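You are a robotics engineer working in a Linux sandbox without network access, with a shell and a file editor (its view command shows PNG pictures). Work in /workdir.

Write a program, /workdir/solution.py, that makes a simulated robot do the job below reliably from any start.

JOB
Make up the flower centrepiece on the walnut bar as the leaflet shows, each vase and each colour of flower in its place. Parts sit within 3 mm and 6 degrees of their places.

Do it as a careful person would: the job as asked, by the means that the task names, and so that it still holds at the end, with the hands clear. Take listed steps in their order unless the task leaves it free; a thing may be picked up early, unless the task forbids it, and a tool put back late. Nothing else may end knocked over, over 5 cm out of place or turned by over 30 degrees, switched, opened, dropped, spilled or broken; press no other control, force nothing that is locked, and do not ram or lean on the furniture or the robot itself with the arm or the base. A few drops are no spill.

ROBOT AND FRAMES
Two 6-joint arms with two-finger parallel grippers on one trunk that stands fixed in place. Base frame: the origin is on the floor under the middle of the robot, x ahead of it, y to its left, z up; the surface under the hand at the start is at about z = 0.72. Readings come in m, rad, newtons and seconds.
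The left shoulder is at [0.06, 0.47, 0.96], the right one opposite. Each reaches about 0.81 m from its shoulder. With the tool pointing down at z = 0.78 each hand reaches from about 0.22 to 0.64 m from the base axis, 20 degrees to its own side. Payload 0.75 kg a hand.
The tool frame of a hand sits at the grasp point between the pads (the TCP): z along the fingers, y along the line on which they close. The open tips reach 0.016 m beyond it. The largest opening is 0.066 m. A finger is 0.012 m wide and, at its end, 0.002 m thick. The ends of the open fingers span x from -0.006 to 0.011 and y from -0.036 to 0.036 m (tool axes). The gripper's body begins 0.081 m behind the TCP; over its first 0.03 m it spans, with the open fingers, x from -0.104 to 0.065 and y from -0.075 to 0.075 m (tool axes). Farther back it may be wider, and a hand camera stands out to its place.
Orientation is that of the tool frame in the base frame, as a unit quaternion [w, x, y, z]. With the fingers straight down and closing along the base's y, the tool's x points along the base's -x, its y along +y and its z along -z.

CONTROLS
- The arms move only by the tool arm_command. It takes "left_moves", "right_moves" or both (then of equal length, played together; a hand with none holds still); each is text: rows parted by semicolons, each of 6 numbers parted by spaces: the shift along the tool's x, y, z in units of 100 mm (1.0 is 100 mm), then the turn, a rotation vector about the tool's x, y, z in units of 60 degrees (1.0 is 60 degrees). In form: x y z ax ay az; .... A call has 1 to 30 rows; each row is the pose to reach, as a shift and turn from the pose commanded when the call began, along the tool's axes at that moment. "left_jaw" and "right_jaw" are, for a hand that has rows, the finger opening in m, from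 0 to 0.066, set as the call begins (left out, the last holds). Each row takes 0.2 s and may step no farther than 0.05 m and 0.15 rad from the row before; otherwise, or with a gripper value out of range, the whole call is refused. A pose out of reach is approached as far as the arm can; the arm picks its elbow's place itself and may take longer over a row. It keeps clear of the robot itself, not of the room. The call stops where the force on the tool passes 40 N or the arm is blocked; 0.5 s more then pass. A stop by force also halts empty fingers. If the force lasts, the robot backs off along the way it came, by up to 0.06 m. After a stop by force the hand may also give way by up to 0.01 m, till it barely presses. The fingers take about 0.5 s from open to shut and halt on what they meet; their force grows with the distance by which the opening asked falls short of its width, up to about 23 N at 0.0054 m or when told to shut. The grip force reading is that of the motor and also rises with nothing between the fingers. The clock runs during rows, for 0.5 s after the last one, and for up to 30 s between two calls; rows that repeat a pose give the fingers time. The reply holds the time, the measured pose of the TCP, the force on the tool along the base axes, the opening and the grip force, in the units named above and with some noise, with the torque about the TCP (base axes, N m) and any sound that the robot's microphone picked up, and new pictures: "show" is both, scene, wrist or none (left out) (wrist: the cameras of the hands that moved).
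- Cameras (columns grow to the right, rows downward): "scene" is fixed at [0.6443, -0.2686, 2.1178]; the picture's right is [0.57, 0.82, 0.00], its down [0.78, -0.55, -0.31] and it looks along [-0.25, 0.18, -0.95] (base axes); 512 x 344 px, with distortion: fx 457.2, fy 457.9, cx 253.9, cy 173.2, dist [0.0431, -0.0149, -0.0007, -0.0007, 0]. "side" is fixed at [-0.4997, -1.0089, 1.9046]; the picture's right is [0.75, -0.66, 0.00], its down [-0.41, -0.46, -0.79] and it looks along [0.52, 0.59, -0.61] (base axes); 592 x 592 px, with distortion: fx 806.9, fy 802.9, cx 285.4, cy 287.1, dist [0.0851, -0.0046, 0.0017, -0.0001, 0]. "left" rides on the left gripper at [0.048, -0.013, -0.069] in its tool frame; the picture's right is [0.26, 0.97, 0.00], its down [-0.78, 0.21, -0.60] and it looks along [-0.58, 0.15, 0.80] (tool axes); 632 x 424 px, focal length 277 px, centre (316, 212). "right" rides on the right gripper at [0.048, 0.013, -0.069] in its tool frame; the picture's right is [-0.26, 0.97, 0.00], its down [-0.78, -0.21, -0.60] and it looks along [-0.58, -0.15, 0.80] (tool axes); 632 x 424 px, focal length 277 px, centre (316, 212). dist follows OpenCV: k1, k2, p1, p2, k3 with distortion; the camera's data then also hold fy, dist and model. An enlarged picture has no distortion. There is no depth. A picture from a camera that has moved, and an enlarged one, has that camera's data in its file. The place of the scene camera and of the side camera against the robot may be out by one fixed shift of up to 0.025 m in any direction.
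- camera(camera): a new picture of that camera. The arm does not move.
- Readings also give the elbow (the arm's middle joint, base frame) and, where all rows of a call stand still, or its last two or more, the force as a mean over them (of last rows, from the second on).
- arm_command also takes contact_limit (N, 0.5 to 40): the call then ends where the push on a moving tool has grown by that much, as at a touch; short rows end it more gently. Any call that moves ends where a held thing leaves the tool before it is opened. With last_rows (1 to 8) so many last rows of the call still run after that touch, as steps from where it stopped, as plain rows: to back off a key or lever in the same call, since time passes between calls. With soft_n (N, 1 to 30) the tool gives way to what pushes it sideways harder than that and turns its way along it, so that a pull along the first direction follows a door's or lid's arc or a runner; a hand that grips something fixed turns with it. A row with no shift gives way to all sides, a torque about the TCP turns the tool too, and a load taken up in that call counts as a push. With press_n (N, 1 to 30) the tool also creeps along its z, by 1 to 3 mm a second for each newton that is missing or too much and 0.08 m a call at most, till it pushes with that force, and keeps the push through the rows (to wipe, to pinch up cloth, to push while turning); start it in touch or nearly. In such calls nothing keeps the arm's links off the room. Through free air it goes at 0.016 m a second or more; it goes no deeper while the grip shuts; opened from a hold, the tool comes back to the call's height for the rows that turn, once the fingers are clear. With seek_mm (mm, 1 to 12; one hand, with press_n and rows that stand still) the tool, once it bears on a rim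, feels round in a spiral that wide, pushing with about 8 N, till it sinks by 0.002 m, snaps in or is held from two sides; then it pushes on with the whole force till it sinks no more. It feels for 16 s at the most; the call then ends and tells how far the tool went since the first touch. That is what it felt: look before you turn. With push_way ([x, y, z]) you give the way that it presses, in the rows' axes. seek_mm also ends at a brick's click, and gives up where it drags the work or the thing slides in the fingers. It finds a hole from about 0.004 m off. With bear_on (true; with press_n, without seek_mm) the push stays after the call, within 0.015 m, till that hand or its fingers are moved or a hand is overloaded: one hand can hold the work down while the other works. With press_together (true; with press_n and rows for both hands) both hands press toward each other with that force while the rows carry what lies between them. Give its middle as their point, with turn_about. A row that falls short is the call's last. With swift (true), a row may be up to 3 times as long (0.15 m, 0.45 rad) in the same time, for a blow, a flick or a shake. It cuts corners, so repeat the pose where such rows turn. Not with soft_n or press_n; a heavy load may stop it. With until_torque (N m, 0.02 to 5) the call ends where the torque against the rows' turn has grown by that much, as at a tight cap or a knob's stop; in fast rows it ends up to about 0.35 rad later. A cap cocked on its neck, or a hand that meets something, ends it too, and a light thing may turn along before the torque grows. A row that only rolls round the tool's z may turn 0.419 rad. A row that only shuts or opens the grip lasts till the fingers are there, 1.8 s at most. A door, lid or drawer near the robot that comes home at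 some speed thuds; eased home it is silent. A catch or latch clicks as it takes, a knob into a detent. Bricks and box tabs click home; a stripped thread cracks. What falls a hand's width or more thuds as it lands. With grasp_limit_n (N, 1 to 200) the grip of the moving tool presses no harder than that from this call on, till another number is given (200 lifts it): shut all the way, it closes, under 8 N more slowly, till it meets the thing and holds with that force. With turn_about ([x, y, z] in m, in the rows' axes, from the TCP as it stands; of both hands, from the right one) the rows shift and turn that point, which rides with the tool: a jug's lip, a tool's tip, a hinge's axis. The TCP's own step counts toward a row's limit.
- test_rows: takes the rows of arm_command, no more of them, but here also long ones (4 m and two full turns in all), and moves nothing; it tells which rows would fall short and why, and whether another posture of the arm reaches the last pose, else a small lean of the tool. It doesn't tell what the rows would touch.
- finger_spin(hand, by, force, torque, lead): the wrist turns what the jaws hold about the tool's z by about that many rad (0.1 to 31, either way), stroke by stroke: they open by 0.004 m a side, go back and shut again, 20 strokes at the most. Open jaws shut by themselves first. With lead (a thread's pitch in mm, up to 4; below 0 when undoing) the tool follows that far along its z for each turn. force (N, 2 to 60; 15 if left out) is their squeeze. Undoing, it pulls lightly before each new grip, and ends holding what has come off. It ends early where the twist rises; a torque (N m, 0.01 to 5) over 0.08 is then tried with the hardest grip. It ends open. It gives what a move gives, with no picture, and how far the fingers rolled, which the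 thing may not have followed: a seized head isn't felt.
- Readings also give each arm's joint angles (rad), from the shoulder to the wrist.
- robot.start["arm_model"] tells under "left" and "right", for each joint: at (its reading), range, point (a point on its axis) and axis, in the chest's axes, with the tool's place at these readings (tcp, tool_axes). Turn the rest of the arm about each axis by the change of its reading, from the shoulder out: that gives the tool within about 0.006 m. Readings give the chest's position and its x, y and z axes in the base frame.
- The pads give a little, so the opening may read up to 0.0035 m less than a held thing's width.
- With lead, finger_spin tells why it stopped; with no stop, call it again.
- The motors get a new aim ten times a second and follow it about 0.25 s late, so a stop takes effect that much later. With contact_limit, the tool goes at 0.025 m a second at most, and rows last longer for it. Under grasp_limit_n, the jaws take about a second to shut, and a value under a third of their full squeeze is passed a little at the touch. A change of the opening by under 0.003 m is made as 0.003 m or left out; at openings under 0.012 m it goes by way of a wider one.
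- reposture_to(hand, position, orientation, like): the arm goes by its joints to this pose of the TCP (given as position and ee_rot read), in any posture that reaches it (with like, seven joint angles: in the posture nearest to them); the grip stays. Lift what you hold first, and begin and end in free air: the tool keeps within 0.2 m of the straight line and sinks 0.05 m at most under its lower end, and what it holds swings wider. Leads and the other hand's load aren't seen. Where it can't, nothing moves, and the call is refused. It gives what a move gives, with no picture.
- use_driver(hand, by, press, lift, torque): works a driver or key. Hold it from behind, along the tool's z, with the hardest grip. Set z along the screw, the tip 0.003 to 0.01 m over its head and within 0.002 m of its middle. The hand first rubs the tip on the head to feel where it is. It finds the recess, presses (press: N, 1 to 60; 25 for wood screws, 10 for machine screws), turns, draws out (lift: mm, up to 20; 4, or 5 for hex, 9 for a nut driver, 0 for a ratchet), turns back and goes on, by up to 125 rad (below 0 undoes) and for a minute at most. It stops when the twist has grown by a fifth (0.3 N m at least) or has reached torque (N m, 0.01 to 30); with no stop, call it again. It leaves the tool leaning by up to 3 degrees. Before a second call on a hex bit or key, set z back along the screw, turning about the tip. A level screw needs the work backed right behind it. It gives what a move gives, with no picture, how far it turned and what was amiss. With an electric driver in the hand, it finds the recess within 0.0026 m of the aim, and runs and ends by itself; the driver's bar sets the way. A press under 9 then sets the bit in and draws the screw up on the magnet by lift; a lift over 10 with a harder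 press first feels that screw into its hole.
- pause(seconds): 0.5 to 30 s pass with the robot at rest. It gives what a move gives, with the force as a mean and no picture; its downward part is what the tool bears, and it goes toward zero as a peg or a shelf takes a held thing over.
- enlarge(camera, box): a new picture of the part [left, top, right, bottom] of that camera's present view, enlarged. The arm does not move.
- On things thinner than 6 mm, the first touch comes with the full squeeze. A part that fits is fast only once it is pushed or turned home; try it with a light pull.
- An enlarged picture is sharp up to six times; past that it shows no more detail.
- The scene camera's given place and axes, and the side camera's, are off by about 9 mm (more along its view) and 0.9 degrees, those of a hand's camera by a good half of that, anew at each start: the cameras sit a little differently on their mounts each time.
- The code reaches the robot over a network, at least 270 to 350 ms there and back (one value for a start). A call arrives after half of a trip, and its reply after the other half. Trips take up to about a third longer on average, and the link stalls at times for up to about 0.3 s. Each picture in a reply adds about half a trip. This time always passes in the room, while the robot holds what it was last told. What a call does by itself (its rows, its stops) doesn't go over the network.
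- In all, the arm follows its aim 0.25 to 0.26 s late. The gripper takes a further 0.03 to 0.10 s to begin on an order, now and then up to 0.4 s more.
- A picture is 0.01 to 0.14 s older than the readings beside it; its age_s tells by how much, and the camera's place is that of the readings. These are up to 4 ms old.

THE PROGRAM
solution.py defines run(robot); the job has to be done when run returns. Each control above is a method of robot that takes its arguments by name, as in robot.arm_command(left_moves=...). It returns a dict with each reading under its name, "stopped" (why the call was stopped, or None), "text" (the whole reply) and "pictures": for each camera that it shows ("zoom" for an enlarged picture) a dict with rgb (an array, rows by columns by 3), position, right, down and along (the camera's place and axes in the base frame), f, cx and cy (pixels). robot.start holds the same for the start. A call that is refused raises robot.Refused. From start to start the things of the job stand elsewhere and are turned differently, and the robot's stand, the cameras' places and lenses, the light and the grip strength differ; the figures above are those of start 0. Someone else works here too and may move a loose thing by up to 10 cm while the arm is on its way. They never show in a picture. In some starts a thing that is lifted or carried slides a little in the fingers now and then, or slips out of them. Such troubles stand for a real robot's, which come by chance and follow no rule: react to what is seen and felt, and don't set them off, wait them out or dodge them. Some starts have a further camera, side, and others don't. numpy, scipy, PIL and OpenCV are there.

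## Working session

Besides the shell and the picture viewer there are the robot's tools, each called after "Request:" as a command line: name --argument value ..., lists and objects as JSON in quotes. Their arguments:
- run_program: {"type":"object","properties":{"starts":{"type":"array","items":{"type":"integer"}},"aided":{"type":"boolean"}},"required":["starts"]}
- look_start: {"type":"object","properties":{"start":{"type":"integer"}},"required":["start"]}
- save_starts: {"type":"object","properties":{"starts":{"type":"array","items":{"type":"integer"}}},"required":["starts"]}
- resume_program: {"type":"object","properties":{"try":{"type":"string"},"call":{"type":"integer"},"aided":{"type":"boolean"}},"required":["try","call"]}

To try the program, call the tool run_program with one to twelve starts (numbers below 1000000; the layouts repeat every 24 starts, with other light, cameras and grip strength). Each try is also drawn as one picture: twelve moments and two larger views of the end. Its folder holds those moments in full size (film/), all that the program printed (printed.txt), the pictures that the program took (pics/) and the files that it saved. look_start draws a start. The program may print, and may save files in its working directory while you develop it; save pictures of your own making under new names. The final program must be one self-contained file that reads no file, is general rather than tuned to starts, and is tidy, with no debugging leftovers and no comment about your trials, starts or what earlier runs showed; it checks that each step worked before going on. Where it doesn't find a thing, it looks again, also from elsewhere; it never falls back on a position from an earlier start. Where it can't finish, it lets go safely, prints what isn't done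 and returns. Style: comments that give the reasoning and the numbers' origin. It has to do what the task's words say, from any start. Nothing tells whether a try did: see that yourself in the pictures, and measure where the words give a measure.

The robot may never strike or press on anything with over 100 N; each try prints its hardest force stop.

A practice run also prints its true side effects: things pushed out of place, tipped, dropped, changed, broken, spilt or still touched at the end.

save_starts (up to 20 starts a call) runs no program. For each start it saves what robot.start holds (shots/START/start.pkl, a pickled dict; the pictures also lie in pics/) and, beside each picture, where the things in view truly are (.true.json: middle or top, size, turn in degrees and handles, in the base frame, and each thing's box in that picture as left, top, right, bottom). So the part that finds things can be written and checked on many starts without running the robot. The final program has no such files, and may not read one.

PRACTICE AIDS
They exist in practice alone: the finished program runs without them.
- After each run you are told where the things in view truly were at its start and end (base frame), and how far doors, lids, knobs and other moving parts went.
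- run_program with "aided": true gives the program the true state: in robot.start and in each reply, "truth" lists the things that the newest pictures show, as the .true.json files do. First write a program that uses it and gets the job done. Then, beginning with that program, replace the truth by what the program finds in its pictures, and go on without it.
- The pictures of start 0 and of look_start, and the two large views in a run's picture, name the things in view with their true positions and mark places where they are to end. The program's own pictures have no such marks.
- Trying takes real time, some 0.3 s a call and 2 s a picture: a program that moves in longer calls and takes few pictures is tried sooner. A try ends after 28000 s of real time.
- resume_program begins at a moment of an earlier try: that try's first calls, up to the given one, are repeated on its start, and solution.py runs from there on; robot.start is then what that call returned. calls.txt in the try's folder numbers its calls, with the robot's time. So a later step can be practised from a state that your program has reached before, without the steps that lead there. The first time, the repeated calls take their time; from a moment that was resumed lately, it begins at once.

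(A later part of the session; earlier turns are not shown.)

```bash
cd /workdir && cat src/f_calib.py src/g_survey.py src/h_plan.py
```

```text
# -------------------------------------------------------------------------------- calibration

CAMERA_IN_TOOL = np.array([0.048, 0, -0.069])
FREE_CAMERA = np.array([0.03] * 3 + [0.1] * 3)  # a spread that leaves a camera's pose to the picture


def camera_ahead(arm, q):
    """Where the hand's camera would be in these postures, and which way it would look."""
    tcp, axes = arm.pose(q)
    return tcp + axes @ (CAMERA_IN_TOOL - [0, 0.013 * arm.out, 0]), axes @ unit(np.array([-0.58, 0.15 * arm.out, 0.80]))


def calibration_postures(arm, bar, count):
    """Postures high over everything from which the bar is in full view, as unlike as possible.

    The first looks straight at the bar with the fingers down, which is the easiest to recognise.
    """
    chance = np.random.default_rng(0)
    tcp = bar.top + chance.uniform([-0.36, -0.3, 0.185], [0.0, 0.3, 0.30], (6000, 3))
    bearing = np.arctan2(*(bar.top - tcp).T[1::-1])
    axes = tool_axes(bearing + chance.uniform(-1.3, 1.3, 6000), chance.uniform(-0.45, 0.65, 6000))
    q = arm.solve(tcp, axes @ turn(0, chance.uniform(-0.4, 0.4, 6000)))
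    eye, ahead = camera_ahead(arm, q)
    off_centre = angle_between(bar.top - eye, ahead)
    # The fingers cover the far half of the picture, so the bar has to lie on the near side.
    near_side = np.einsum("ni,nij->nj", unit(bar.top - eye), arm.pose(q)[1])[:, 0] > -0.5
    good = (arm.room(q) > 0.1) & (off_centre < 0.55) & near_side & (norm(bar.top - eye) < 0.42)
    good &= (abs(q[:, 3]) < 1.3) & (abs(q[:, 5]) < 2.0) & (arm.pose(q)[0][:, 1] * arm.out > -0.15)
    q, ease = q[good], (off_centre + angle_between(axes[..., 2], -UP) + 2 * norm(bar.top - eye))[good]
    chosen = [q[ease.argmin()]]
    while len(chosen) < count:
        chosen.append(q[np.min([norm((q - c) * [3, 2, 1.5, 1, 1.5, 0.7]) for c in chosen], 0).argmax()])
    route = chosen[:1]
    rest = chosen[1:]
    while rest:
        route.append(rest.pop(int(np.argmin([norm(c - route[-1]) for c in rest]))))
    return route


def lock_on(view, bar):
    """Match the bar in a hand's picture with the camera's pose left free; None if that fails."""
    mask = finger_mask(view, 14)
    covered = mask.astype(np.float32)
    for search in (False, True):
        start = view.nudged(first_aim(view, bar, mask)) if search else view
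        sight = Sight(lambda x: (start.nudged(x), bar), range(6),
                      lambda points: sample(covered, start.project(points)) > 0)
        x, _ = fit([sight], np.zeros(6), FREE_CAMERA, (8, 6, 4, 3, 2, 2))
        agreed, shown = sight.agreement(x)
        note("lock", view.arm.side, search, agreed, shown, x)  #DBG
        if agreed > max(120, 0.68 * shown):
            return sight
    return None


def adjust(arms, bar, sights, x, reaches):
    """Fit both arms' calibrations (15 numbers each) and the bar's place (3) to all the pictures."""
    for view, sight in sights:
        first = 15 * arms.index(view.arm)
        sight.model = lambda x, v=view, i=first: (v.at(*v.placed(x[i:i + 15])), bar.moved(x[30:]))
        sight.unknowns = list(range(first, first + 15)) + [30, 31, 32]
    x, _ = fit([sight for _, sight in sights], x, np.r_[CALIBRATION_SPREAD, CALIBRATION_SPREAD, 0.02, 0.02, 0.03],
               reaches)
    for i, arm in enumerate(arms):
        arm.calibration = x[15 * i:15 * i + 15]
    return x


def calibrate(arms, bar):
    """Show the bar to each hand from many postures; returns the bar's true place."""
    x, sights = np.zeros(33), []
    for arm in arms:
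        for q in calibration_postures(arm, bar.moved(x[30:]), 10):
            arm.follow(arm.swing(arm.q, q, count=int(abs(q - arm.q).max() / 0.15) + 3))
            view = arm.look()
            sight = lock_on(view, bar.moved(x[30:]))
            if sight:
                sights.append((view, sight))
                x = adjust(arms, bar, sights, x, (0, 0))
        arm.follow(arm.swing(arm.q, arm.parked()))
    if any(sum(view.arm is arm for view, _ in sights) < 6 for arm in arms):
        raise Setback("too few pictures of the bar to calibrate on")
    x = adjust(arms, bar, sights, x, (0, 2, 2))
    agreed, shown = np.sum([sight.agreement(x) for _, sight in sights], 0)
    note("calibrated", agreed, shown, np.median(abs(np.concatenate([s.misses(x) for _, s in sights]))), x)  #DBG
    if agreed < 0.6 * shown:
        raise Setback("the pictures of the bar do not agree")
    return bar.moved(x[30:])


# ------------------------------------------------------------------------- the view from above

def workplace(bar, step):
    """The xs and ys of the table round the bar: as far as the arms reach, and a margin."""
    return bar.top[0] + np.arange(-0.37, 0.33, step), bar.top[1] + np.arange(-0.62, 0.62, step)


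class SceneCamera:
    def __init__(self, robot):
        self.robot = robot
        self.correction = np.zeros(6)

    def look(self, point=None, size=None):
        if point is None:
            self.whole = View(self.robot.camera(camera="scene")["pictures"]["scene"])
            return self.whole.nudged(self.correction)
        box = self.whole.nudged(self.correction).box_around(point, size)
        return View(self.robot.enlarge(camera="scene", box=box)["pictures"]["zoom"]).nudged(self.correction)

    def calibrate(self, bar):
        """Find the camera's pose from the bar, whose place the hands have measured."""
        seen = spot_bar(self.look(), bar.filled)
        if seen is None:
            raise Setback("the scene camera does not see the bar")
        view = self.look(seen.top, 0.34)
        sight = Sight(lambda x: (view.nudged(x), bar), range(6))
        shift = np.r_[bar.top - seen.top, 0, 0, 0]
        x, _ = fit([sight], shift, [0.02] * 3 + [0.012] * 3, (12, 8, 6, 4, 3, 2, 2))
        agreed, shown = sight.agreement(x)
        note("scene camera", agreed, shown, x)  #DBG
        if agreed < 0.55 * shown:
            raise Setback("the bar is not where the hands saw it")
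        self.correction = np.r_[self.correction[:3] + x[:3],
                                to_rotvec(from_rotvec(x[3:]) @ from_rotvec(self.correction[3:]))]

    def overview(self, bar, around=None):
        """Enlarged pictures joined into one that looks straight down, a millimetre to the pixel.

        It is sharp round the given points, or else all over.
        """
        whole = self.look()
        xs, ys = workplace(bar, 0.001)
        coarse, open_ = whole.plan(xs, ys, TABLE)
        joined = coarse.copy()
        cells = grid(xs[::20], ys[::20], [TABLE])
        wanted = open_[::20, ::20].ravel() & (np.sum(((cells - bar.top)[:, :2] / [0.29, 0.56]) ** 4, 1) < 1)
        if around is not None:
            wanted &= norm(cells[:, None] - [on_level(whole, point, TABLE) for point in around]).min(1) < 0.04
        pixels = whole.project(cells)
        for _ in range(9):
            if wanted.sum() < (25 if around is None else 3):
                break
            box = whole.box_around(cells[len(cells) // 2], 0.42)
            half = (np.array(box[2:]) - box[:2]) / 2 - 3
            covers = np.all(abs(pixels[wanted] - pixels[::3, None]) < half, -1)
            # Cover the outermost cells first, so that no slivers are left over.
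            weight = 1 + 50 * np.sum((cells[wanted] - cells[wanted].mean(0)) ** 2, -1)
            tile, inside = self.look(cells[::3][(covers @ weight).argmax()], 0.42).plan(xs, ys, TABLE)
            gain = coarse[inside].mean(0) / tile[inside].mean(0)  # each picture has its own exposure
            joined[inside] = tile[inside] * gain
            wanted &= ~inside[::20, ::20].ravel()
        f = (whole.eye[2] - TABLE) / 0.001
        corner = (whole.eye[:2] - [xs[0], ys[0]]) / 0.001 + 0.5
        return View({"rgb": joined, "position": whole.eye, "right": [0, 1, 0], "down": [1, 0, 0],
                     "along": [0, 0, -1], "f": f, "cx": corner[1], "cy": corner[0]})


def colours(view):
    """Lightness, greenness and blueness of each pixel as logarithms, less those of the table."""
    r, g, b = np.moveaxis(np.log(view.smooth + 8), -1, 0)
    image = np.dstack([g, g - r, b - r])
    wood = image[::4, ::4].reshape(-1, 3)
    wood = wood[(wood[:, 2] < -0.25) & (wood[:, 1] < 0) & (wood[:, 0] > np.median(wood[:, 0]) - 0.3)]
    return image - np.median(wood, 0)


def round_things(view, xs, ys, z, radii):
    """Where the picture has rings of these radii on the level z: (score, centre), best first."""
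    picture, inside = view.plan(xs, ys, z, np.log(view.smooth + 20))
    gx, gy = (cv2.Sobel(picture, cv2.CV_32F, *order) / 8 for order in ((0, 1), (1, 0)))
    size = np.sum(gx ** 2 + gy ** 2, -1) + 0.02 ** 2
    # Doubling the edges' angle makes it the same for light on dark and for dark on light.
    doubled = np.sum(gx ** 2 - gy ** 2, -1) / size, np.sum(2 * gx * gy, -1) / size
    x, y = np.mgrid[-27:28, -27:28] * (xs[1] - xs[0])
    band = sum(np.exp(-0.5 * ((np.hypot(x, y) - r) / 0.0006) ** 2) / r for r in radii)
    angle = 2 * np.arctan2(y, x)
    score = sum(cv2.filter2D(image * inside, -1, band * wave / band.sum())
                for image, wave in zip(doubled, (np.cos(angle), np.sin(angle))))
    peaks = np.argwhere((score == cv2.dilate(score, np.ones((15, 15)))) & (score > 0.3))
    return sorted(((score[i, j], np.array([xs[i], ys[j], z])) for i, j in peaks), key=lambda p: -p[0])


def colour_round(view, image, centre, radii):
    points = np.vstack([centre + r * ring(24) for r in radii])
    return np.median(sample(image, view.project(points)), 0)


def on_level(view, point, z):
    """The point on the level z that lies behind or before this one in the picture."""
    return view.eye + (point - view.eye) * (z - view.eye[2]) / (point[2] - view.eye[2])


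def spot_parts(view, bar, block, placed):
    """The upright parts that are not yet placed, by the rings on their tops and by their colours."""
    xs, ys = workplace(bar, 0.001)
    image = colours(view)
    found = []
    for score, centre in round_things(view, xs, ys, TABLE + 0.09, (0.009, 0.0128)):
        mouth, rim = (colour_round(view, image, centre, [r]) for r in (0.003, 0.011))
        if score > 0.6 and rim[0] - mouth[0] > 0.35 and rim[2] > 0.1:
            found.append((score + 1, "short" if mouth[1] > 1.1 else "tall", None, centre))
    for score, centre in round_things(view, xs, ys, BLOCK_FLOOR + 0.132, (HEART_RADIUS,)):
        heart, petals = (colour_round(view, image, centre, r) for r in ([0.003], [0.011, 0.014]))
        colour = "red" if petals[1] < -0.9 else "white" if petals[2] > 0 else "yellow"
        in_block = block and block.distance(centre - 0.11 * UP) < 0.005
        if score > 0.6 and heart[2] < -0.4 and -0.2 < heart[1] < 0.7 and in_block:
            found.append((score + 1, "flower", colour, centre))
    # A cup's inner ring passes for a tealight and the other way round, but with a lower score.
    for kind in ("cup", "tealight"):
        radius, height, _ = SHAPES[kind]
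        for score, centre in round_things(view, xs, ys, TABLE + height, (radius - 0.0002,)):
            light, green, blue = colour_round(view, image, centre, [0.006, 0.012])
            if score > 0.62 and abs(green) < 0.5 and (light > 0 or kind == "cup") and bar.distance(centre) > 0.012:
                found.append((score, kind, None, centre))
    parts = []
    for score, kind, colour, centre in sorted(found, key=lambda f: -f[0]):
        floor = BLOCK_FLOOR if kind == "flower" else TABLE
        height = SHAPES[kind][1]
        part = Part(kind, on_level(view, centre, floor + height) - height * UP, colour=colour)
        part.sunk = BLOCK_TOP - BLOCK_FLOOR if kind == "flower" else 0.0
        if all(norm(on_level(view, other.top, centre[2]) - centre) > 0.018 for other in placed + parts):
            parts.append(part)
    return parts


def spot_block(view, bar):
    """The green block that holds the flowers, as a box round all that is green."""
    xs, ys = workplace(bar, 0.002)
    picture, inside = view.plan(xs, ys, BLOCK_TOP, colours(view))
    green = (picture[..., 1] > 0.6) & (picture[..., 2] < 0.9 * picture[..., 1]) & inside
    green = cv2.morphologyEx(green.astype(np.uint8), cv2.MORPH_OPEN, np.ones((4, 4)))
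    green = cv2.morphologyEx(green, cv2.MORPH_CLOSE, np.ones((21, 21)))
    count, labels, stats, _ = cv2.connectedComponentsWithStats(green)
    if count < 2 or stats[1:, cv2.CC_STAT_AREA].max() < 1500:
        return None
    cells = np.argwhere(labels == 1 + stats[1:, cv2.CC_STAT_AREA].argmax())
    middle, size, angle = cv2.minAreaRect(cells.astype(np.float32))
    return Box([xs[0] + 0.002 * middle[0], ys[0] + 0.002 * middle[1], (TABLE + BLOCK_TOP) / 2],
               turn(2, np.radians(angle)), [0.001 * size[0], 0.001 * size[1], (BLOCK_TOP - TABLE) / 2])


def spot_leaflet(view, bar):
    """The leaflet behind the bar, by its lower edge: 0.505 wide, 0.205 high, leaning by 31 degrees."""
    xs, ys = bar.top[0] + np.arange(-0.1, 0.33, 0.002), workplace(bar, 0.002)[1]
    picture, _ = view.plan(xs, ys, TABLE, colours(view))
    paper = ((picture[..., 2] > 0.15) & (abs(picture[..., 1]) < 0.4)).astype(np.float32)
    step = np.roll(paper, -2, 0) - np.maximum(np.roll(paper, 2, 0), np.roll(paper, 8, 0))
    best = (0.4, None)
    for yaw in np.radians(np.arange(-30, 30.1, 0.5)):
        kernel = np.zeros((255, 255), np.float32)
        np.add.at(kernel, tuple(np.round(127 + np.arange(-126, 127)[:, None] * turn(2, yaw)[:2, 1]).astype(int).T), 1 / 253)
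        # Of two edges that are as good, the nearer one is the leaflet and the other the sill.
        score = cv2.filter2D(step, -1, kernel, borderType=cv2.BORDER_CONSTANT) - 0.001 * np.arange(len(xs))[:, None]
        row, column = np.unravel_index(score.argmax(), score.shape)
        if score.max() > best[0]:
            axes = turn(2, yaw) @ turn(1, np.radians(31))
            best = (score.max(), Box([xs[row], ys[column], TABLE] + axes @ [0.03, 0, 0.1025], axes, [0.03, 0.258, 0.105]))
    return best[1]


# ------------------------------------------------------------------------------------ planning

SOCKET_DEPTH = 0.018  # for vases and cups alike
RECESS_DEPTH = 0.007  # of a cup, for its tealight
BORE_DEPTH = 0.055  # of a vase, for its flower
# How deep each kind is lowered into its hole before it is let go; the rest it slides by itself.
LOWERED = {"tall": 0.014, "short": 0.014, "cup": 0.011, "tealight": 0.004, "flower": 0.030}
# A leaning part dips into its hole by radius x lean, about 1.5 mm, and the rim then centres it.
LEAN = {"tall": 0.11, "short": 0.11, "cup": 0.075, "tealight": 0.07, "flower": 0.0}
BACK_OFF = 0.055  # the fingers come and go along their own axis from this far

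# For each kind, the ways to hold it: the height over its foot, its thickness there, how far that
# point lies beyond the TCP (low parts are taken with the very tips), and the pitches of the hand in
# degrees (at low parts the camera would touch beyond 48).  A flower is held by its stem or its head.
GRASPS = {"tall": [(height, 0.026, 0.004, (0, 15, 30, 45, 55, 65, 75)) for height in (0.088, 0.068)],
          "short": [(0.062, 0.026, 0.006, (0, 15, 30, 45, 55, 65, 72))],
          "cup": [(0.029, 0.046, 0.009, (0, 15, 30, 40, 48))],
          "tealight": [(0.013, 0.038, 0.010, (0, 15, 30, 40, 46))],
          "flower": [(height, 0.004, 0.006, (50, 62, 74)) for height in (0.085, 0.055)]
          + [(0.126, 0.040, 0.004, (0, 20, 35, 50))]}


class Limb:
    def __init__(self, start, end):
        self.start, self.way = start, end - start

    def distance(self, points):
        share = np.clip((points - self.start) @ self.way / (self.way @ self.way), 0, 1)
        return norm(points - self.start - share[..., None] * self.way) - 0.045


def arm_solids(arm, q=None, width=None):
    q = arm.q if q is None else q
    elbow, wrist, _, _ = links(q)
    return [Hand(*arm.pose(q), arm.width if width is None else width),
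            Limb(arm.shoulder, arm.shoulder + elbow), Limb(arm.shoulder + elbow, arm.shoulder + wrist)]


def part_points(part):
    """Points over a part's surface."""
    across = frame_about(part.axis)
    rings = [(part.radius, h) for h in np.linspace(0, part.height, int(part.height / 0.015) + 2)]
    if part.kind == "flower":
        rings += [(HEAD_RADIUS, part.height), (HEAD_RADIUS, part.height - HEAD_HEIGHT)]
    return np.vstack([part.foot + h * part.axis + r * ring(12) @ across.T for r, h in rings])


def clearance(arm, postures, width, solids, load=None):
    """The least gap in each posture between the solids or the table and the hand, the forearm and
    a load (points in tool axes).  The gripper's body is known less well than its tips."""
    points = hand_points(width)
    doubt, tips = 0.03 * norm(points), np.flatnonzero(points[:, 2] > 0)
    if load is not None:
        points, doubt = np.vstack([points, load]), np.r_[doubt, np.zeros(len(load))]
    elbow, wrist, tcp, axes = links(postures)
    share = np.linspace(0, 1, 7)[:, None]
    points = arm.shoulder + np.concatenate([tcp[:, None] + points @ np.swapaxes(axes, 1, 2),
                                            wrist[:, None] + share * (elbow - wrist)[:, None]], 1)
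    doubt = np.r_[doubt, np.full(7, 0.05)]
    points[:, tips, 2] += 0.004  # it does no harm if the tips brush what is under them
    gap = (points[..., 2] - TABLE - doubt).min(1)
    for solid in solids:
        # The whole gripper lies within 0.17 of a point 0.11 behind the TCP.
        near = solid.distance(arm.shoulder + tcp - 0.11 * axes[..., 2]) < 0.24 + 0.2 * isinstance(solid, (Hand, Limb))
        if near.any():
            gap[near] = np.minimum(gap[near], (solid.distance(points[near]) - doubt).min(1))
    return gap


class Grasp:
    """How an arm holds an upright part; the heading is free at each end, as all parts are round."""

    def __init__(self, arm, height, thickness, beyond, pitch):
        self.arm, self.height, self.thickness, self.beyond, self.pitch = arm, height, thickness, beyond, pitch
        self.by_stem = thickness < 0.01
        self.opening = thickness + (0.020 if self.by_stem else 0.014)
        self.release = thickness + (0.014 if self.by_stem else 0.007)

    def pose(self, foot, heading, axis=UP):
        axes = frame_about(axis) @ tool_axes(heading, self.pitch)
        return foot + self.height * axis - self.beyond * axes[..., 2], axes

    def best_heading(self, part, width, solids, lean=0.0):
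        """The heading for taking or leaving the part where it is, and its merit (below 0: no way).

        The hand must be clear at the part, backed off from it, and with the part raised out of
        its hole; with a lean, also while the part leans outward by that much over the hole.
        """
        arm = self.arm
        outward = unit((part.foot - arm.shoulder) * [1, 1, 0])
        headings = np.arctan2(outward[1], outward[0]) + np.radians(np.arange(-132, 133, 4))
        tcp, axes = self.pose(part.foot, headings, part.axis)
        back, rise = -BACK_OFF * axes[..., 2], (part.sunk + 0.012) * part.axis
        stages = [(tcp + shift, axes) for shift in (0, 0.4 * back, back, rise / 2, rise)]
        if lean:
            stages += [self.pose(part.foot + shift, headings, unit(UP + lean * outward)) for shift in (rise / 3, rise)]
        q = np.array([arm.solve(*stage) for stage in stages])
        room = np.where(abs(q - q[0]).max((0, 2)) < 1.0, arm.room(q).min(0), -1)
        gap = np.where(room > 0, 1.0, -1.0)
        # The way up from the backed-off place matters under the heads of flowers.
        upward = [arm.solve(tcp + back + height * UP, axes) for height in (0.025, 0.05)]
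        for stage, postures in enumerate(list(q) + upward):
            open_ = gap > 0
            if open_.any():
                shut = 3 <= stage < len(q)
                gap[open_] = np.minimum(gap[open_], clearance(arm, postures[open_], self.thickness if shut else width,
                                                              solids + [part] * (self.by_stem and not shut)))
        merit = np.minimum(gap / 0.007, 1.0) - 0.1 + 0.2 * np.minimum(gap / 0.02, 1.0)
        ease = (0.5 + 0.5 * np.minimum(room / 0.35, 1)) * (1 - 0.03 * abs(q[0, :, 5]))
        merit = np.where(merit > 0, merit * ease, -1)
        return merit.max(), headings[merit.argmax()]


def grasps_for(arm, kind):
    return [Grasp(arm, *where, np.radians(pitch)) for *where, pitches in GRASPS[kind] for pitch in pitches]
```

```bash
cd /workdir && cat src/i_table.py src/j_skills.py
```

```text
# ------------------------------------------------------------------- moving about and measuring

class Workplace:
    """What is known of the table, and the ways of moving over it and of looking at it."""

    def __init__(self, robot):
        self.robot = robot
        self.arms = [Arm(robot, "left"), Arm(robot, "right")]
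        self.camera = SceneCamera(robot)
        self.bar = self.block = self.leaflet = None
        self.parts = []

    def other(self, arm):
        return self.arms[1 - self.arms.index(arm)]

    def things(self, *without):
        for arm in self.arms:
            if arm.held:
                arm.carried()
        names = [getattr(thing, "name", thing) for thing in without]
        return [t for t in [self.bar, self.block, self.leaflet] + self.parts
                if t and getattr(t, "name", t) not in names]

    def seat(self, kind, index):
        """A part of that kind as it will stand at that socket."""
        floor = self.bar.socket(index) - SOCKET_DEPTH * UP
        depth, under = {"tealight": (RECESS_DEPTH, "cup"),
                        "flower": (BORE_DEPTH, "tall" if index % 2 else "short")}.get(kind, (SOCKET_DEPTH, None))
        part = Part(kind, floor + (SHAPES[under][1] - depth if under else 0) * UP)
        part.sunk, part.place = depth, index
        return part

    def set_bar(self, bar):
        """Note a new place of the bar, and of all that rides on it."""
        self.bar = bar
        placed = [part for part in self.parts if part.place is not None]
        bar.filled = tuple(part.place for part in placed)
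        for part in placed:
            part.foot = self.seat(part.kind, part.place).foot

    def park(self, *arms):
        for arm in arms:
            if abs(arm.q - arm.parked()).max() > 0.1:
                self.travel(arm, arm.parked())

    def way(self, arm, goal, width):
        """Up, across and down again, no higher than it takes to pass everything by 0.015.

        Returns the postures and by how much the worst of them is clearer than it has to be.
        """
        solids = self.things(arm.held) + arm_solids(self.other(arm))
        load = part_points(arm.grip) if arm.held else None
        ends = clearance(arm, np.array([arm.q, goal]), width, solids, load)
        best = (-np.inf, None)
        for height in np.arange(0.78, 1.18, 0.03):
            up, down = arm.raised(arm.q, height), arm.raised(goal, height)[::-1]
            across = arm.swing(up[-1], down[0], count=int(abs(up[-1] - down[0]).max() / 0.1) + 4)
            path = np.vstack([up, across, down])
            gap = clearance(arm, path, width, solids, load)
            wanted = np.r_[np.full(len(up), min(ends[0] - 0.002, 0.004)), np.full(len(across), 0.015),
                           np.full(len(down), min(ends[1] - 0.002, 0.006))]
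            spare = min((gap - wanted).min(), (arm.room(path).min() + 0.14) / 5)
            if abs(np.diff(path, axis=0)).max() < 0.9 and spare > best[0]:
                best = (spare, list(path[1:]) + [goal])
            if best[0] >= 0:
                break
        note("way", arm.side, height, best[0])  #DBG
        return best

    def travel(self, arm, goal, jaw=None):
        width = arm.width if jaw is None else max(jaw, arm.width)
        spare, path = self.way(arm, goal, width)
        other = self.other(arm)
        if spare < 0 and not other.held and abs(other.q - other.parked()).max() > 0.1:
            room, out_of_the_way = self.way(other, other.parked(), other.width)
            if room > spare:
                other.follow(out_of_the_way)
                spare, path = self.way(arm, goal, width)
        if spare < -0.008:
            raise Setback("no clear way for the %s arm" % arm.side)
        arm.follow(path, jaw=jaw)

    def watch(self, arm, targets, bearing, slope):
        """Bring this arm's camera to where it sees the target points, if it can be along that
        bearing (or against it) and looking down by that slope."""
        solids = self.things() + arm_solids(self.other(arm))
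        middle = targets.mean(0)
        bearings, slopes, distance, short = grid(np.radians(np.arange(-110, 111, 10)), np.radians([20, 28, 36, 46, 56]),
                                                 [0.17, 0.21, 0.26, 0.33, 0.42], np.radians([10, 22])).T
        bearings = bearings + np.arctan2(*(middle - arm.shoulder)[1::-1])
        ray = np.stack([np.cos(bearings) * np.cos(slopes), np.sin(bearings) * np.cos(slopes), -np.sin(slopes)], 1)
        # The camera looks 36 degrees ahead of the fingers; the target is to lie short of its axis.
        axes = tool_axes(bearings, np.radians(90 - 36) - slopes + short)
        q = arm.solve(middle - distance[:, None] * ray - axes @ CAMERA_IN_TOOL, axes)
        merit = (abs(np.cos(bearings - bearing)) - 1.5 * distance - abs(slopes - slope) + np.minimum(arm.room(q), 0.2)
                 - 0.04 * abs(q - arm.q).max(1))
        good = []
        for i in np.argsort(-merit):
            if len(good) > 3 and merit[i] < sorted(good)[-4][0]:
                break
            if arm.room(q[i]) > 0.03 and clearance(arm, q[i:i + 1], JAW_MAX, solids)[0] > 0.022:
                eye = camera_ahead(arm, q[i])[0]
                hidden = shadow(eye, solids + [Hand(*arm.pose(q[i]), JAW_MAX, True)], -0.001)(targets)
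                good.append((merit[i] - 2 * hidden.mean(), i))
        for score, i in sorted(good, reverse=True)[:12]:
            spare, path = self.way(arm, q[i], JAW_MAX)
            if spare > -0.003:
                note("watch", arm.side, score, distance[i], np.degrees([bearings[i] - bearing, slopes[i]]))  #DBG
                arm.follow(path, jaw=JAW_MAX)
                return arm.look()
        raise Setback("the %s hand finds no place to look from" % arm.side)

    def hidden_from(self, view, thing):
        """A test for the points of a thing that others cover in this picture."""
        hands = [Hand(*view.arm.pose(view.joints + view.arm.calibration[:6]), view.width, True),
                 Hand(*self.other(view.arm).pose(), self.other(view.arm).width)]
        return shadow(view.eye, self.things(thing) + hands, 0.001)

    def search(self, views, groups, shifts):
        """Of groups of parts, each tried at all the shifts, the one that lies best along the edges."""
        step = norm(shifts[1] - shifts[0])
        scores = np.zeros((len(groups), len(shifts)))
        for view in views:
            directions = edge_directions(view, max(1.0, 0.5 * step * view.scale(groups[0][0].foot)))
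            for row, group in zip(scores, groups):
                for part in group:
                    row += edge_scores(view, directions, part, shifts, self.hidden_from(view, part))
        group, shift = np.unravel_index(scores.argmax(), scores.shape)
        return [part.at(part.foot + shifts[shift], part.axis) for part in groups[group]]

    def measure(self, part, views, spread, with_bar=False, reaches=(8, 5, 3, 2, 2)):
        """Fit a part, and the bar with it, to pictures; spread is that of its shift and tip.

        Each camera is given the little freedom that the calibration leaves.  Returns the part as
        measured and the share of its outline that agreed.
        """
        sights = []
        for i, view in enumerate(views):
            own = list(range(8 + 6 * i, 14 + 6 * i))
            sights.append(Sight(lambda x, v=view, k=own: (v.nudged(x[k]), part.moved(x[:5])),
                                [0, 1, 2, 3, 4] + own, self.hidden_from(view, part)))
        for i, view in enumerate(views * with_bar):
            own = list(range(8 + 6 * i, 14 + 6 * i))
            sights.append(Sight(lambda x, v=view, k=own, bar=self.bar: (v.nudged(x[k]), bar.moved(x[5:8])),
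                                [5, 6, 7] + own, self.hidden_from(view, self.bar)))
        freedom = [[0.0004 if view.arm.held else 0.0008] * 3 + [0.002] * 3 for view in views]
        spread = np.r_[spread, 0.002, 0.002, 0.004, np.ravel(freedom)]
        x, _ = fit(sights, np.zeros(len(spread)), spread, reaches)
        counts = np.array([sight.agreement(x) for sight in sights])
        note("measure", part.kind, counts.tolist(), (1000 * x[:8 if with_bar else 5]).round(1))  #DBG
        self.last = sights, x  #DBG
        if with_bar:
            agreed, shown = counts[len(views):].sum(0)
            if shown > 60 and agreed < 0.4 * shown:
                raise Setback("the bar is not where it was")
            self.set_bar(self.bar.moved(x[5:8]))
        agreed, shown = counts[:len(views)].sum(0)
        return part.moved(x[:5]), agreed / max(shown, 30)


# ------------------------------------------------------------------------- taking and placing

def around(part):
    """A few points just outside a part, to be kept in sight."""
    return np.vstack([part.foot + h * part.axis + (part.radius + 0.002) * ring(6)
                      for h in np.linspace(part.sunk + 0.004, part.height + 0.002, 3)])


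class Worker(Workplace):
    def pose_for(self, arm, foot, heading, axis=UP):
        """The hand's pose that stands the held part at foot, with the fingers toward the heading."""
        axes = frame_about(arm.grip.axis).T
        sideways = axes[:, 1]
        axes = frame_about(axis) @ turn(2, heading + np.pi / 2 - np.arctan2(sideways[1], sideways[0])) @ axes
        return foot - axes @ arm.grip.foot, axes

    def locate(self, part, views, group):
        """Measure a standing part.  Its group shares the error that the scene camera left."""
        steps = np.arange(-0.014, 0.0141, 0.001)
        found = self.search(views, [group], grid(steps, steps, [0]))
        tip = 0.03 if part.kind == "flower" else 0.002
        seen, share = self.measure(found[group.index(part)], views, [0.003, 0.003, 0.0007, tip, tip])
        if share < 0.5:
            raise Setback("the %s is not where it was" % part.kind)
        note("locate", (1000 * (seen.foot - part.foot)).round(1), share)  #DBG
        for known, moved in zip(group, found):
            known.foot = moved.foot
        part.foot, part.axis = seen.foot, seen.axis

    def take(self, part, grasp, heading):
        """Look at a part from above, measure it again from close by, grip it and lift it clear."""
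        arm = grasp.arm
        # A thin stem shows only its bearing, so the first look at it is from another side.
        flower = part.kind == "flower"
        first = self.watch(arm, around(part), heading + flower * np.pi / 2, 0.9)
        self.locate(part, [first], [p for p in self.parts if p.place is None and norm(p.foot - part.foot) < 0.13])
        merit, heading = grasp.best_heading(part, grasp.opening, self.things(part))
        note("take", part.kind, arm.side, np.degrees([grasp.pitch, heading]).round(), grasp.height, merit)  #DBG
        if merit < 0:
            raise Setback("no room for the fingers at the %s" % part.kind)
        self.come_near(part, grasp, heading)
        self.locate(part, [arm.look()] + [first] * flower, [part])
        self.close_on(part, grasp, heading)
        tcp, axes = arm.pose()
        arm.glide(tcp + (part.sunk + 0.014) * part.axis, axes, 0.005, free=not flower)
        part.sunk = arm.grip.sunk = 0.0

    def come_near(self, part, grasp, heading):
        tcp, axes = grasp.pose(part.foot, heading, part.axis)
        self.travel(grasp.arm, grasp.arm.solve(tcp - BACK_OFF * axes[:, 2], axes), jaw=grasp.opening)

    def close_on(self, part, grasp, heading):
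        arm = grasp.arm
        tcp, axes = grasp.pose(part.foot, heading, part.axis)
        arm.home_in(tcp - 0.8 * BACK_OFF * axes[:, 2], axes, 0.002, tries=3)
        arm.glide(tcp, axes, 0.006)
        arm.home_in(tcp, axes, 0.0012, tries=6)
        arm.set_jaw(0)
        note("shut", (1000 * (arm.pose()[0] - tcp) @ axes).round(1), arm.width)  #DBG
        arm.grasp = grasp
        if not self.fits(arm):
            arm.set_jaw(grasp.opening)
            arm.glide(tcp - BACK_OFF * axes[:, 2], axes)
            raise Setback("the fingers did not close on the %s" % part.kind)
        arm.hold(part)
        arm.grip.foot[1] -= (arm.grip.foot + grasp.height * arm.grip.axis)[1]  # the fingers centre it

    @staticmethod
    def fits(arm):
        """Whether the fingers' opening is that of the part; their pads give by up to 0.0035."""
        return max(arm.grasp.thickness - 0.0045, 0.001) < arm.width < arm.grasp.thickness + 0.003

    def check_grip(self, arm, with_bar):
        """Measure how the held part lies in the fingers, with the cameras of both hands."""
        part = arm.carried()
        views = [arm.look(), self.other(arm).look(part.foot + min(part.height / 2, 0.04) * part.axis, 0.14)]
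        if not self.fits(arm):
            raise Setback("the %s is no longer in the fingers" % part.kind)
        spread = [0.002] * 3 + [0.03] * 2
        seen, share = self.measure(part, views, spread, with_bar, (10, 6, 4, 3, 2, 2))
        if share < 0.7:
            # It may have slid between the pads and turned about the line that joins them.
            tcp, axes = arm.pose()
            pivot = tcp + arm.grasp.beyond * axes[:, 2]
            turns = [from_rotvec(angle * axes[:, 1]) for angle in np.arange(-0.6, 0.61, 0.03)]
            steps = np.arange(-0.018, 0.0181, 0.0015)
            found, = self.search(views, [[part.at(pivot + r @ (part.foot - pivot), r @ part.axis)] for r in turns],
                                 grid(steps, [0], steps) @ axes.T)
            seen, share = max((seen, share), self.measure(found, views, spread, with_bar), key=lambda m: m[1])
        if share < 0.45:
            raise Setback("the %s cannot be made out in the fingers" % part.kind)
        part.foot, part.axis = seen.foot, seen.axis
        arm.hold(part)

    def bring_over(self, arm, goal, heading, axis=UP):
        """Hold the part over its goal, with the other hand's camera watching from the side."""
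        mouth = goal.foot + goal.sunk * UP
        # The gap allows for a part that has slid down in the fingers on the way.
        self.travel(arm, arm.solve(*self.pose_for(arm, mouth + 0.022 * UP, heading, axis)))
        targets = np.vstack([mouth + h * UP + (goal.radius + 0.003) * ring(6) for h in (0.003, 0.018, 0.03)])
        self.watch(self.other(arm), targets, heading + np.pi / 2, 0.45)
        self.check_grip(arm, goal.place is not None)

    def let_go(self, arm):
        arm.carried()
        arm.held = None
        arm.set_jaw(arm.grasp.release)
        tcp, axes = arm.pose()
        arm.glide(tcp - BACK_OFF * axes[:, 2], axes)

    def stand_down(self, arm, goal, heading):
        """Stand the held part on the table."""
        part = arm.held
        self.bring_over(arm, goal, heading)
        arm.glide(*self.pose_for(arm, goal.foot + 0.005 * UP, heading), 0.004)
        arm.home_in(*self.pose_for(arm, goal.foot + 0.005 * UP, heading), 0.002, arm.grip.foot, 4)
        drop = arm.carried().foot[2] - TABLE + 0.002
        arm.follow(arm.shifted(arm.grip.foot, np.linspace(0.2, 1, 5)[:, None] * -drop * UP, (0, 1, 1)), free=False)
        note("stood", (1000 * (arm.carried().foot - goal.foot)).round(1), np.degrees(part.axis[:2]).round(1))  #DBG
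        self.let_go(arm)
        part.foot[2], part.axis = TABLE, UP

    def insert(self, arm, goal, heading, lean):
        """Put the held part into its hole.

        The play is less than the arm's own scatter.  So the part is leant, its low edge is dipped
        into the hole a little short of the far wall and slid against that wall with about 1 N;
        the rim centres it and it drops in.  Only then is it stood upright and lowered.
        """
        part = arm.held
        way = np.sign(lean) * unit((goal.foot - arm.shoulder) * [1, 1, 0])
        axis = unit(UP + abs(lean) * way)
        depth = LOWERED[part.kind]
        self.bring_over(arm, goal, heading, axis)

        def mouth():
            return self.seat(part.kind, goal.place).foot + goal.sunk * UP

        def state(tag):  #DBG
            F = turn(2, arm.q[0])  #DBG
            note(tag, (1000 * (arm.carried().foot - mouth()) @ F).round(1), np.degrees(part.axis @ F)[:2].round(1))  #DBG
        note("insert", part.kind, goal.place, arm.side, lean, arm.q.round(2))  #DBG
        for attempt in range(10):
            arm.glide(*self.pose_for(arm, mouth() + 0.006 * UP - 0.0025 * way, heading, axis), 0.004)
            self.check_grip(arm, True)
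            arm.home_in(*self.pose_for(arm, mouth() + 0.005 * UP - 0.0025 * way, heading, axis),
                        [0.001, 0.0005, 0.002] if lean else 0.0015, arm.grip.foot, 14)
            state("home")  #DBG
            down = (mouth()[2] - 0.0065 - arm.carried().foot[2]) * UP
            shifts = [share * down for share in (0.2, 0.4, 0.6, 0.8, 1, 1)]
            shifts += [down + slide * way for slide in np.linspace(0.0006, 0.006, 10) if lean]
            arm.follow(arm.shifted(arm.grip.foot, shifts, (0, 1, 1)), free=False)
            state("slid")  #DBG
            if (mouth() - arm.carried().foot)[2] > 0.0022:
                arm.glide(*self.pose_for(arm, mouth() - depth * UP, heading), 0.003, free=False)
                state("upright")  #DBG
                part.sunk = arm.grip.sunk = (mouth() - arm.carried().foot)[2]
                self.check_grip(arm, True)
                state("seen")  #DBG
                off = arm.carried().foot - mouth()
                if off[2] < -0.4 * depth and norm(off[:2]) < 0.0025 + 0.005 * (not lean) and part.axis[2] > np.cos(0.1):
                    break
            part.sunk = arm.grip.sunk = 0.0
            tcp, axes = arm.pose()
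            arm.glide(tcp + (mouth()[2] + 0.008 - arm.carried().foot[2]) * part.axis, axes, 0.003, free=False)
        else:
            raise Setback("the %s would not go in" % part.kind)
        note("inserted", part.kind, goal.place, attempt)  #DBG
        self.let_go(arm)
        part.place, part.sunk, part.axis = goal.place, goal.sunk, UP
        self.set_bar(self.bar)
        views = [arm.look(), self.other(arm).look(part.top - min(part.height / 2, 0.04) * UP, 0.14)]
        seen, share = self.measure(part, views, [0.002, 0.002, 0.004, 0.03, 0.03], True, (12, 8, 5, 3, 2, 2))
        note("END", part.kind, goal.place, (1000 * (seen.foot - part.foot)).round(1), np.degrees(seen.axis[:2]).round(1), share)  #DBG

    def hand_over(self, giver, spot, heading, grasp):
        """Pass the held flower to the other hand, in the air."""
        part, taker = giver.held, grasp.arm
        self.travel(giver, giver.solve(*self.pose_for(giver, spot, heading)))
        self.watch(taker, around(giver.carried()), heading + np.pi / 2, 0.35)
        self.check_grip(giver, False)
        giver.home_in(*self.pose_for(giver, spot, heading), 0.004, tries=2)
        merit, heading = grasp.best_heading(giver.carried(), grasp.opening, self.things(part) + arm_solids(giver))
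        note("hand over", merit, np.degrees([heading, grasp.pitch]).round(), grasp.height, giver.grasp.height)  #DBG
        if merit < 0:
            raise Setback("no room to take the flower over")
        self.come_near(part, grasp, heading)
        self.check_grip(giver, False)
        self.close_on(part, grasp, heading)
        self.let_go(giver)
```

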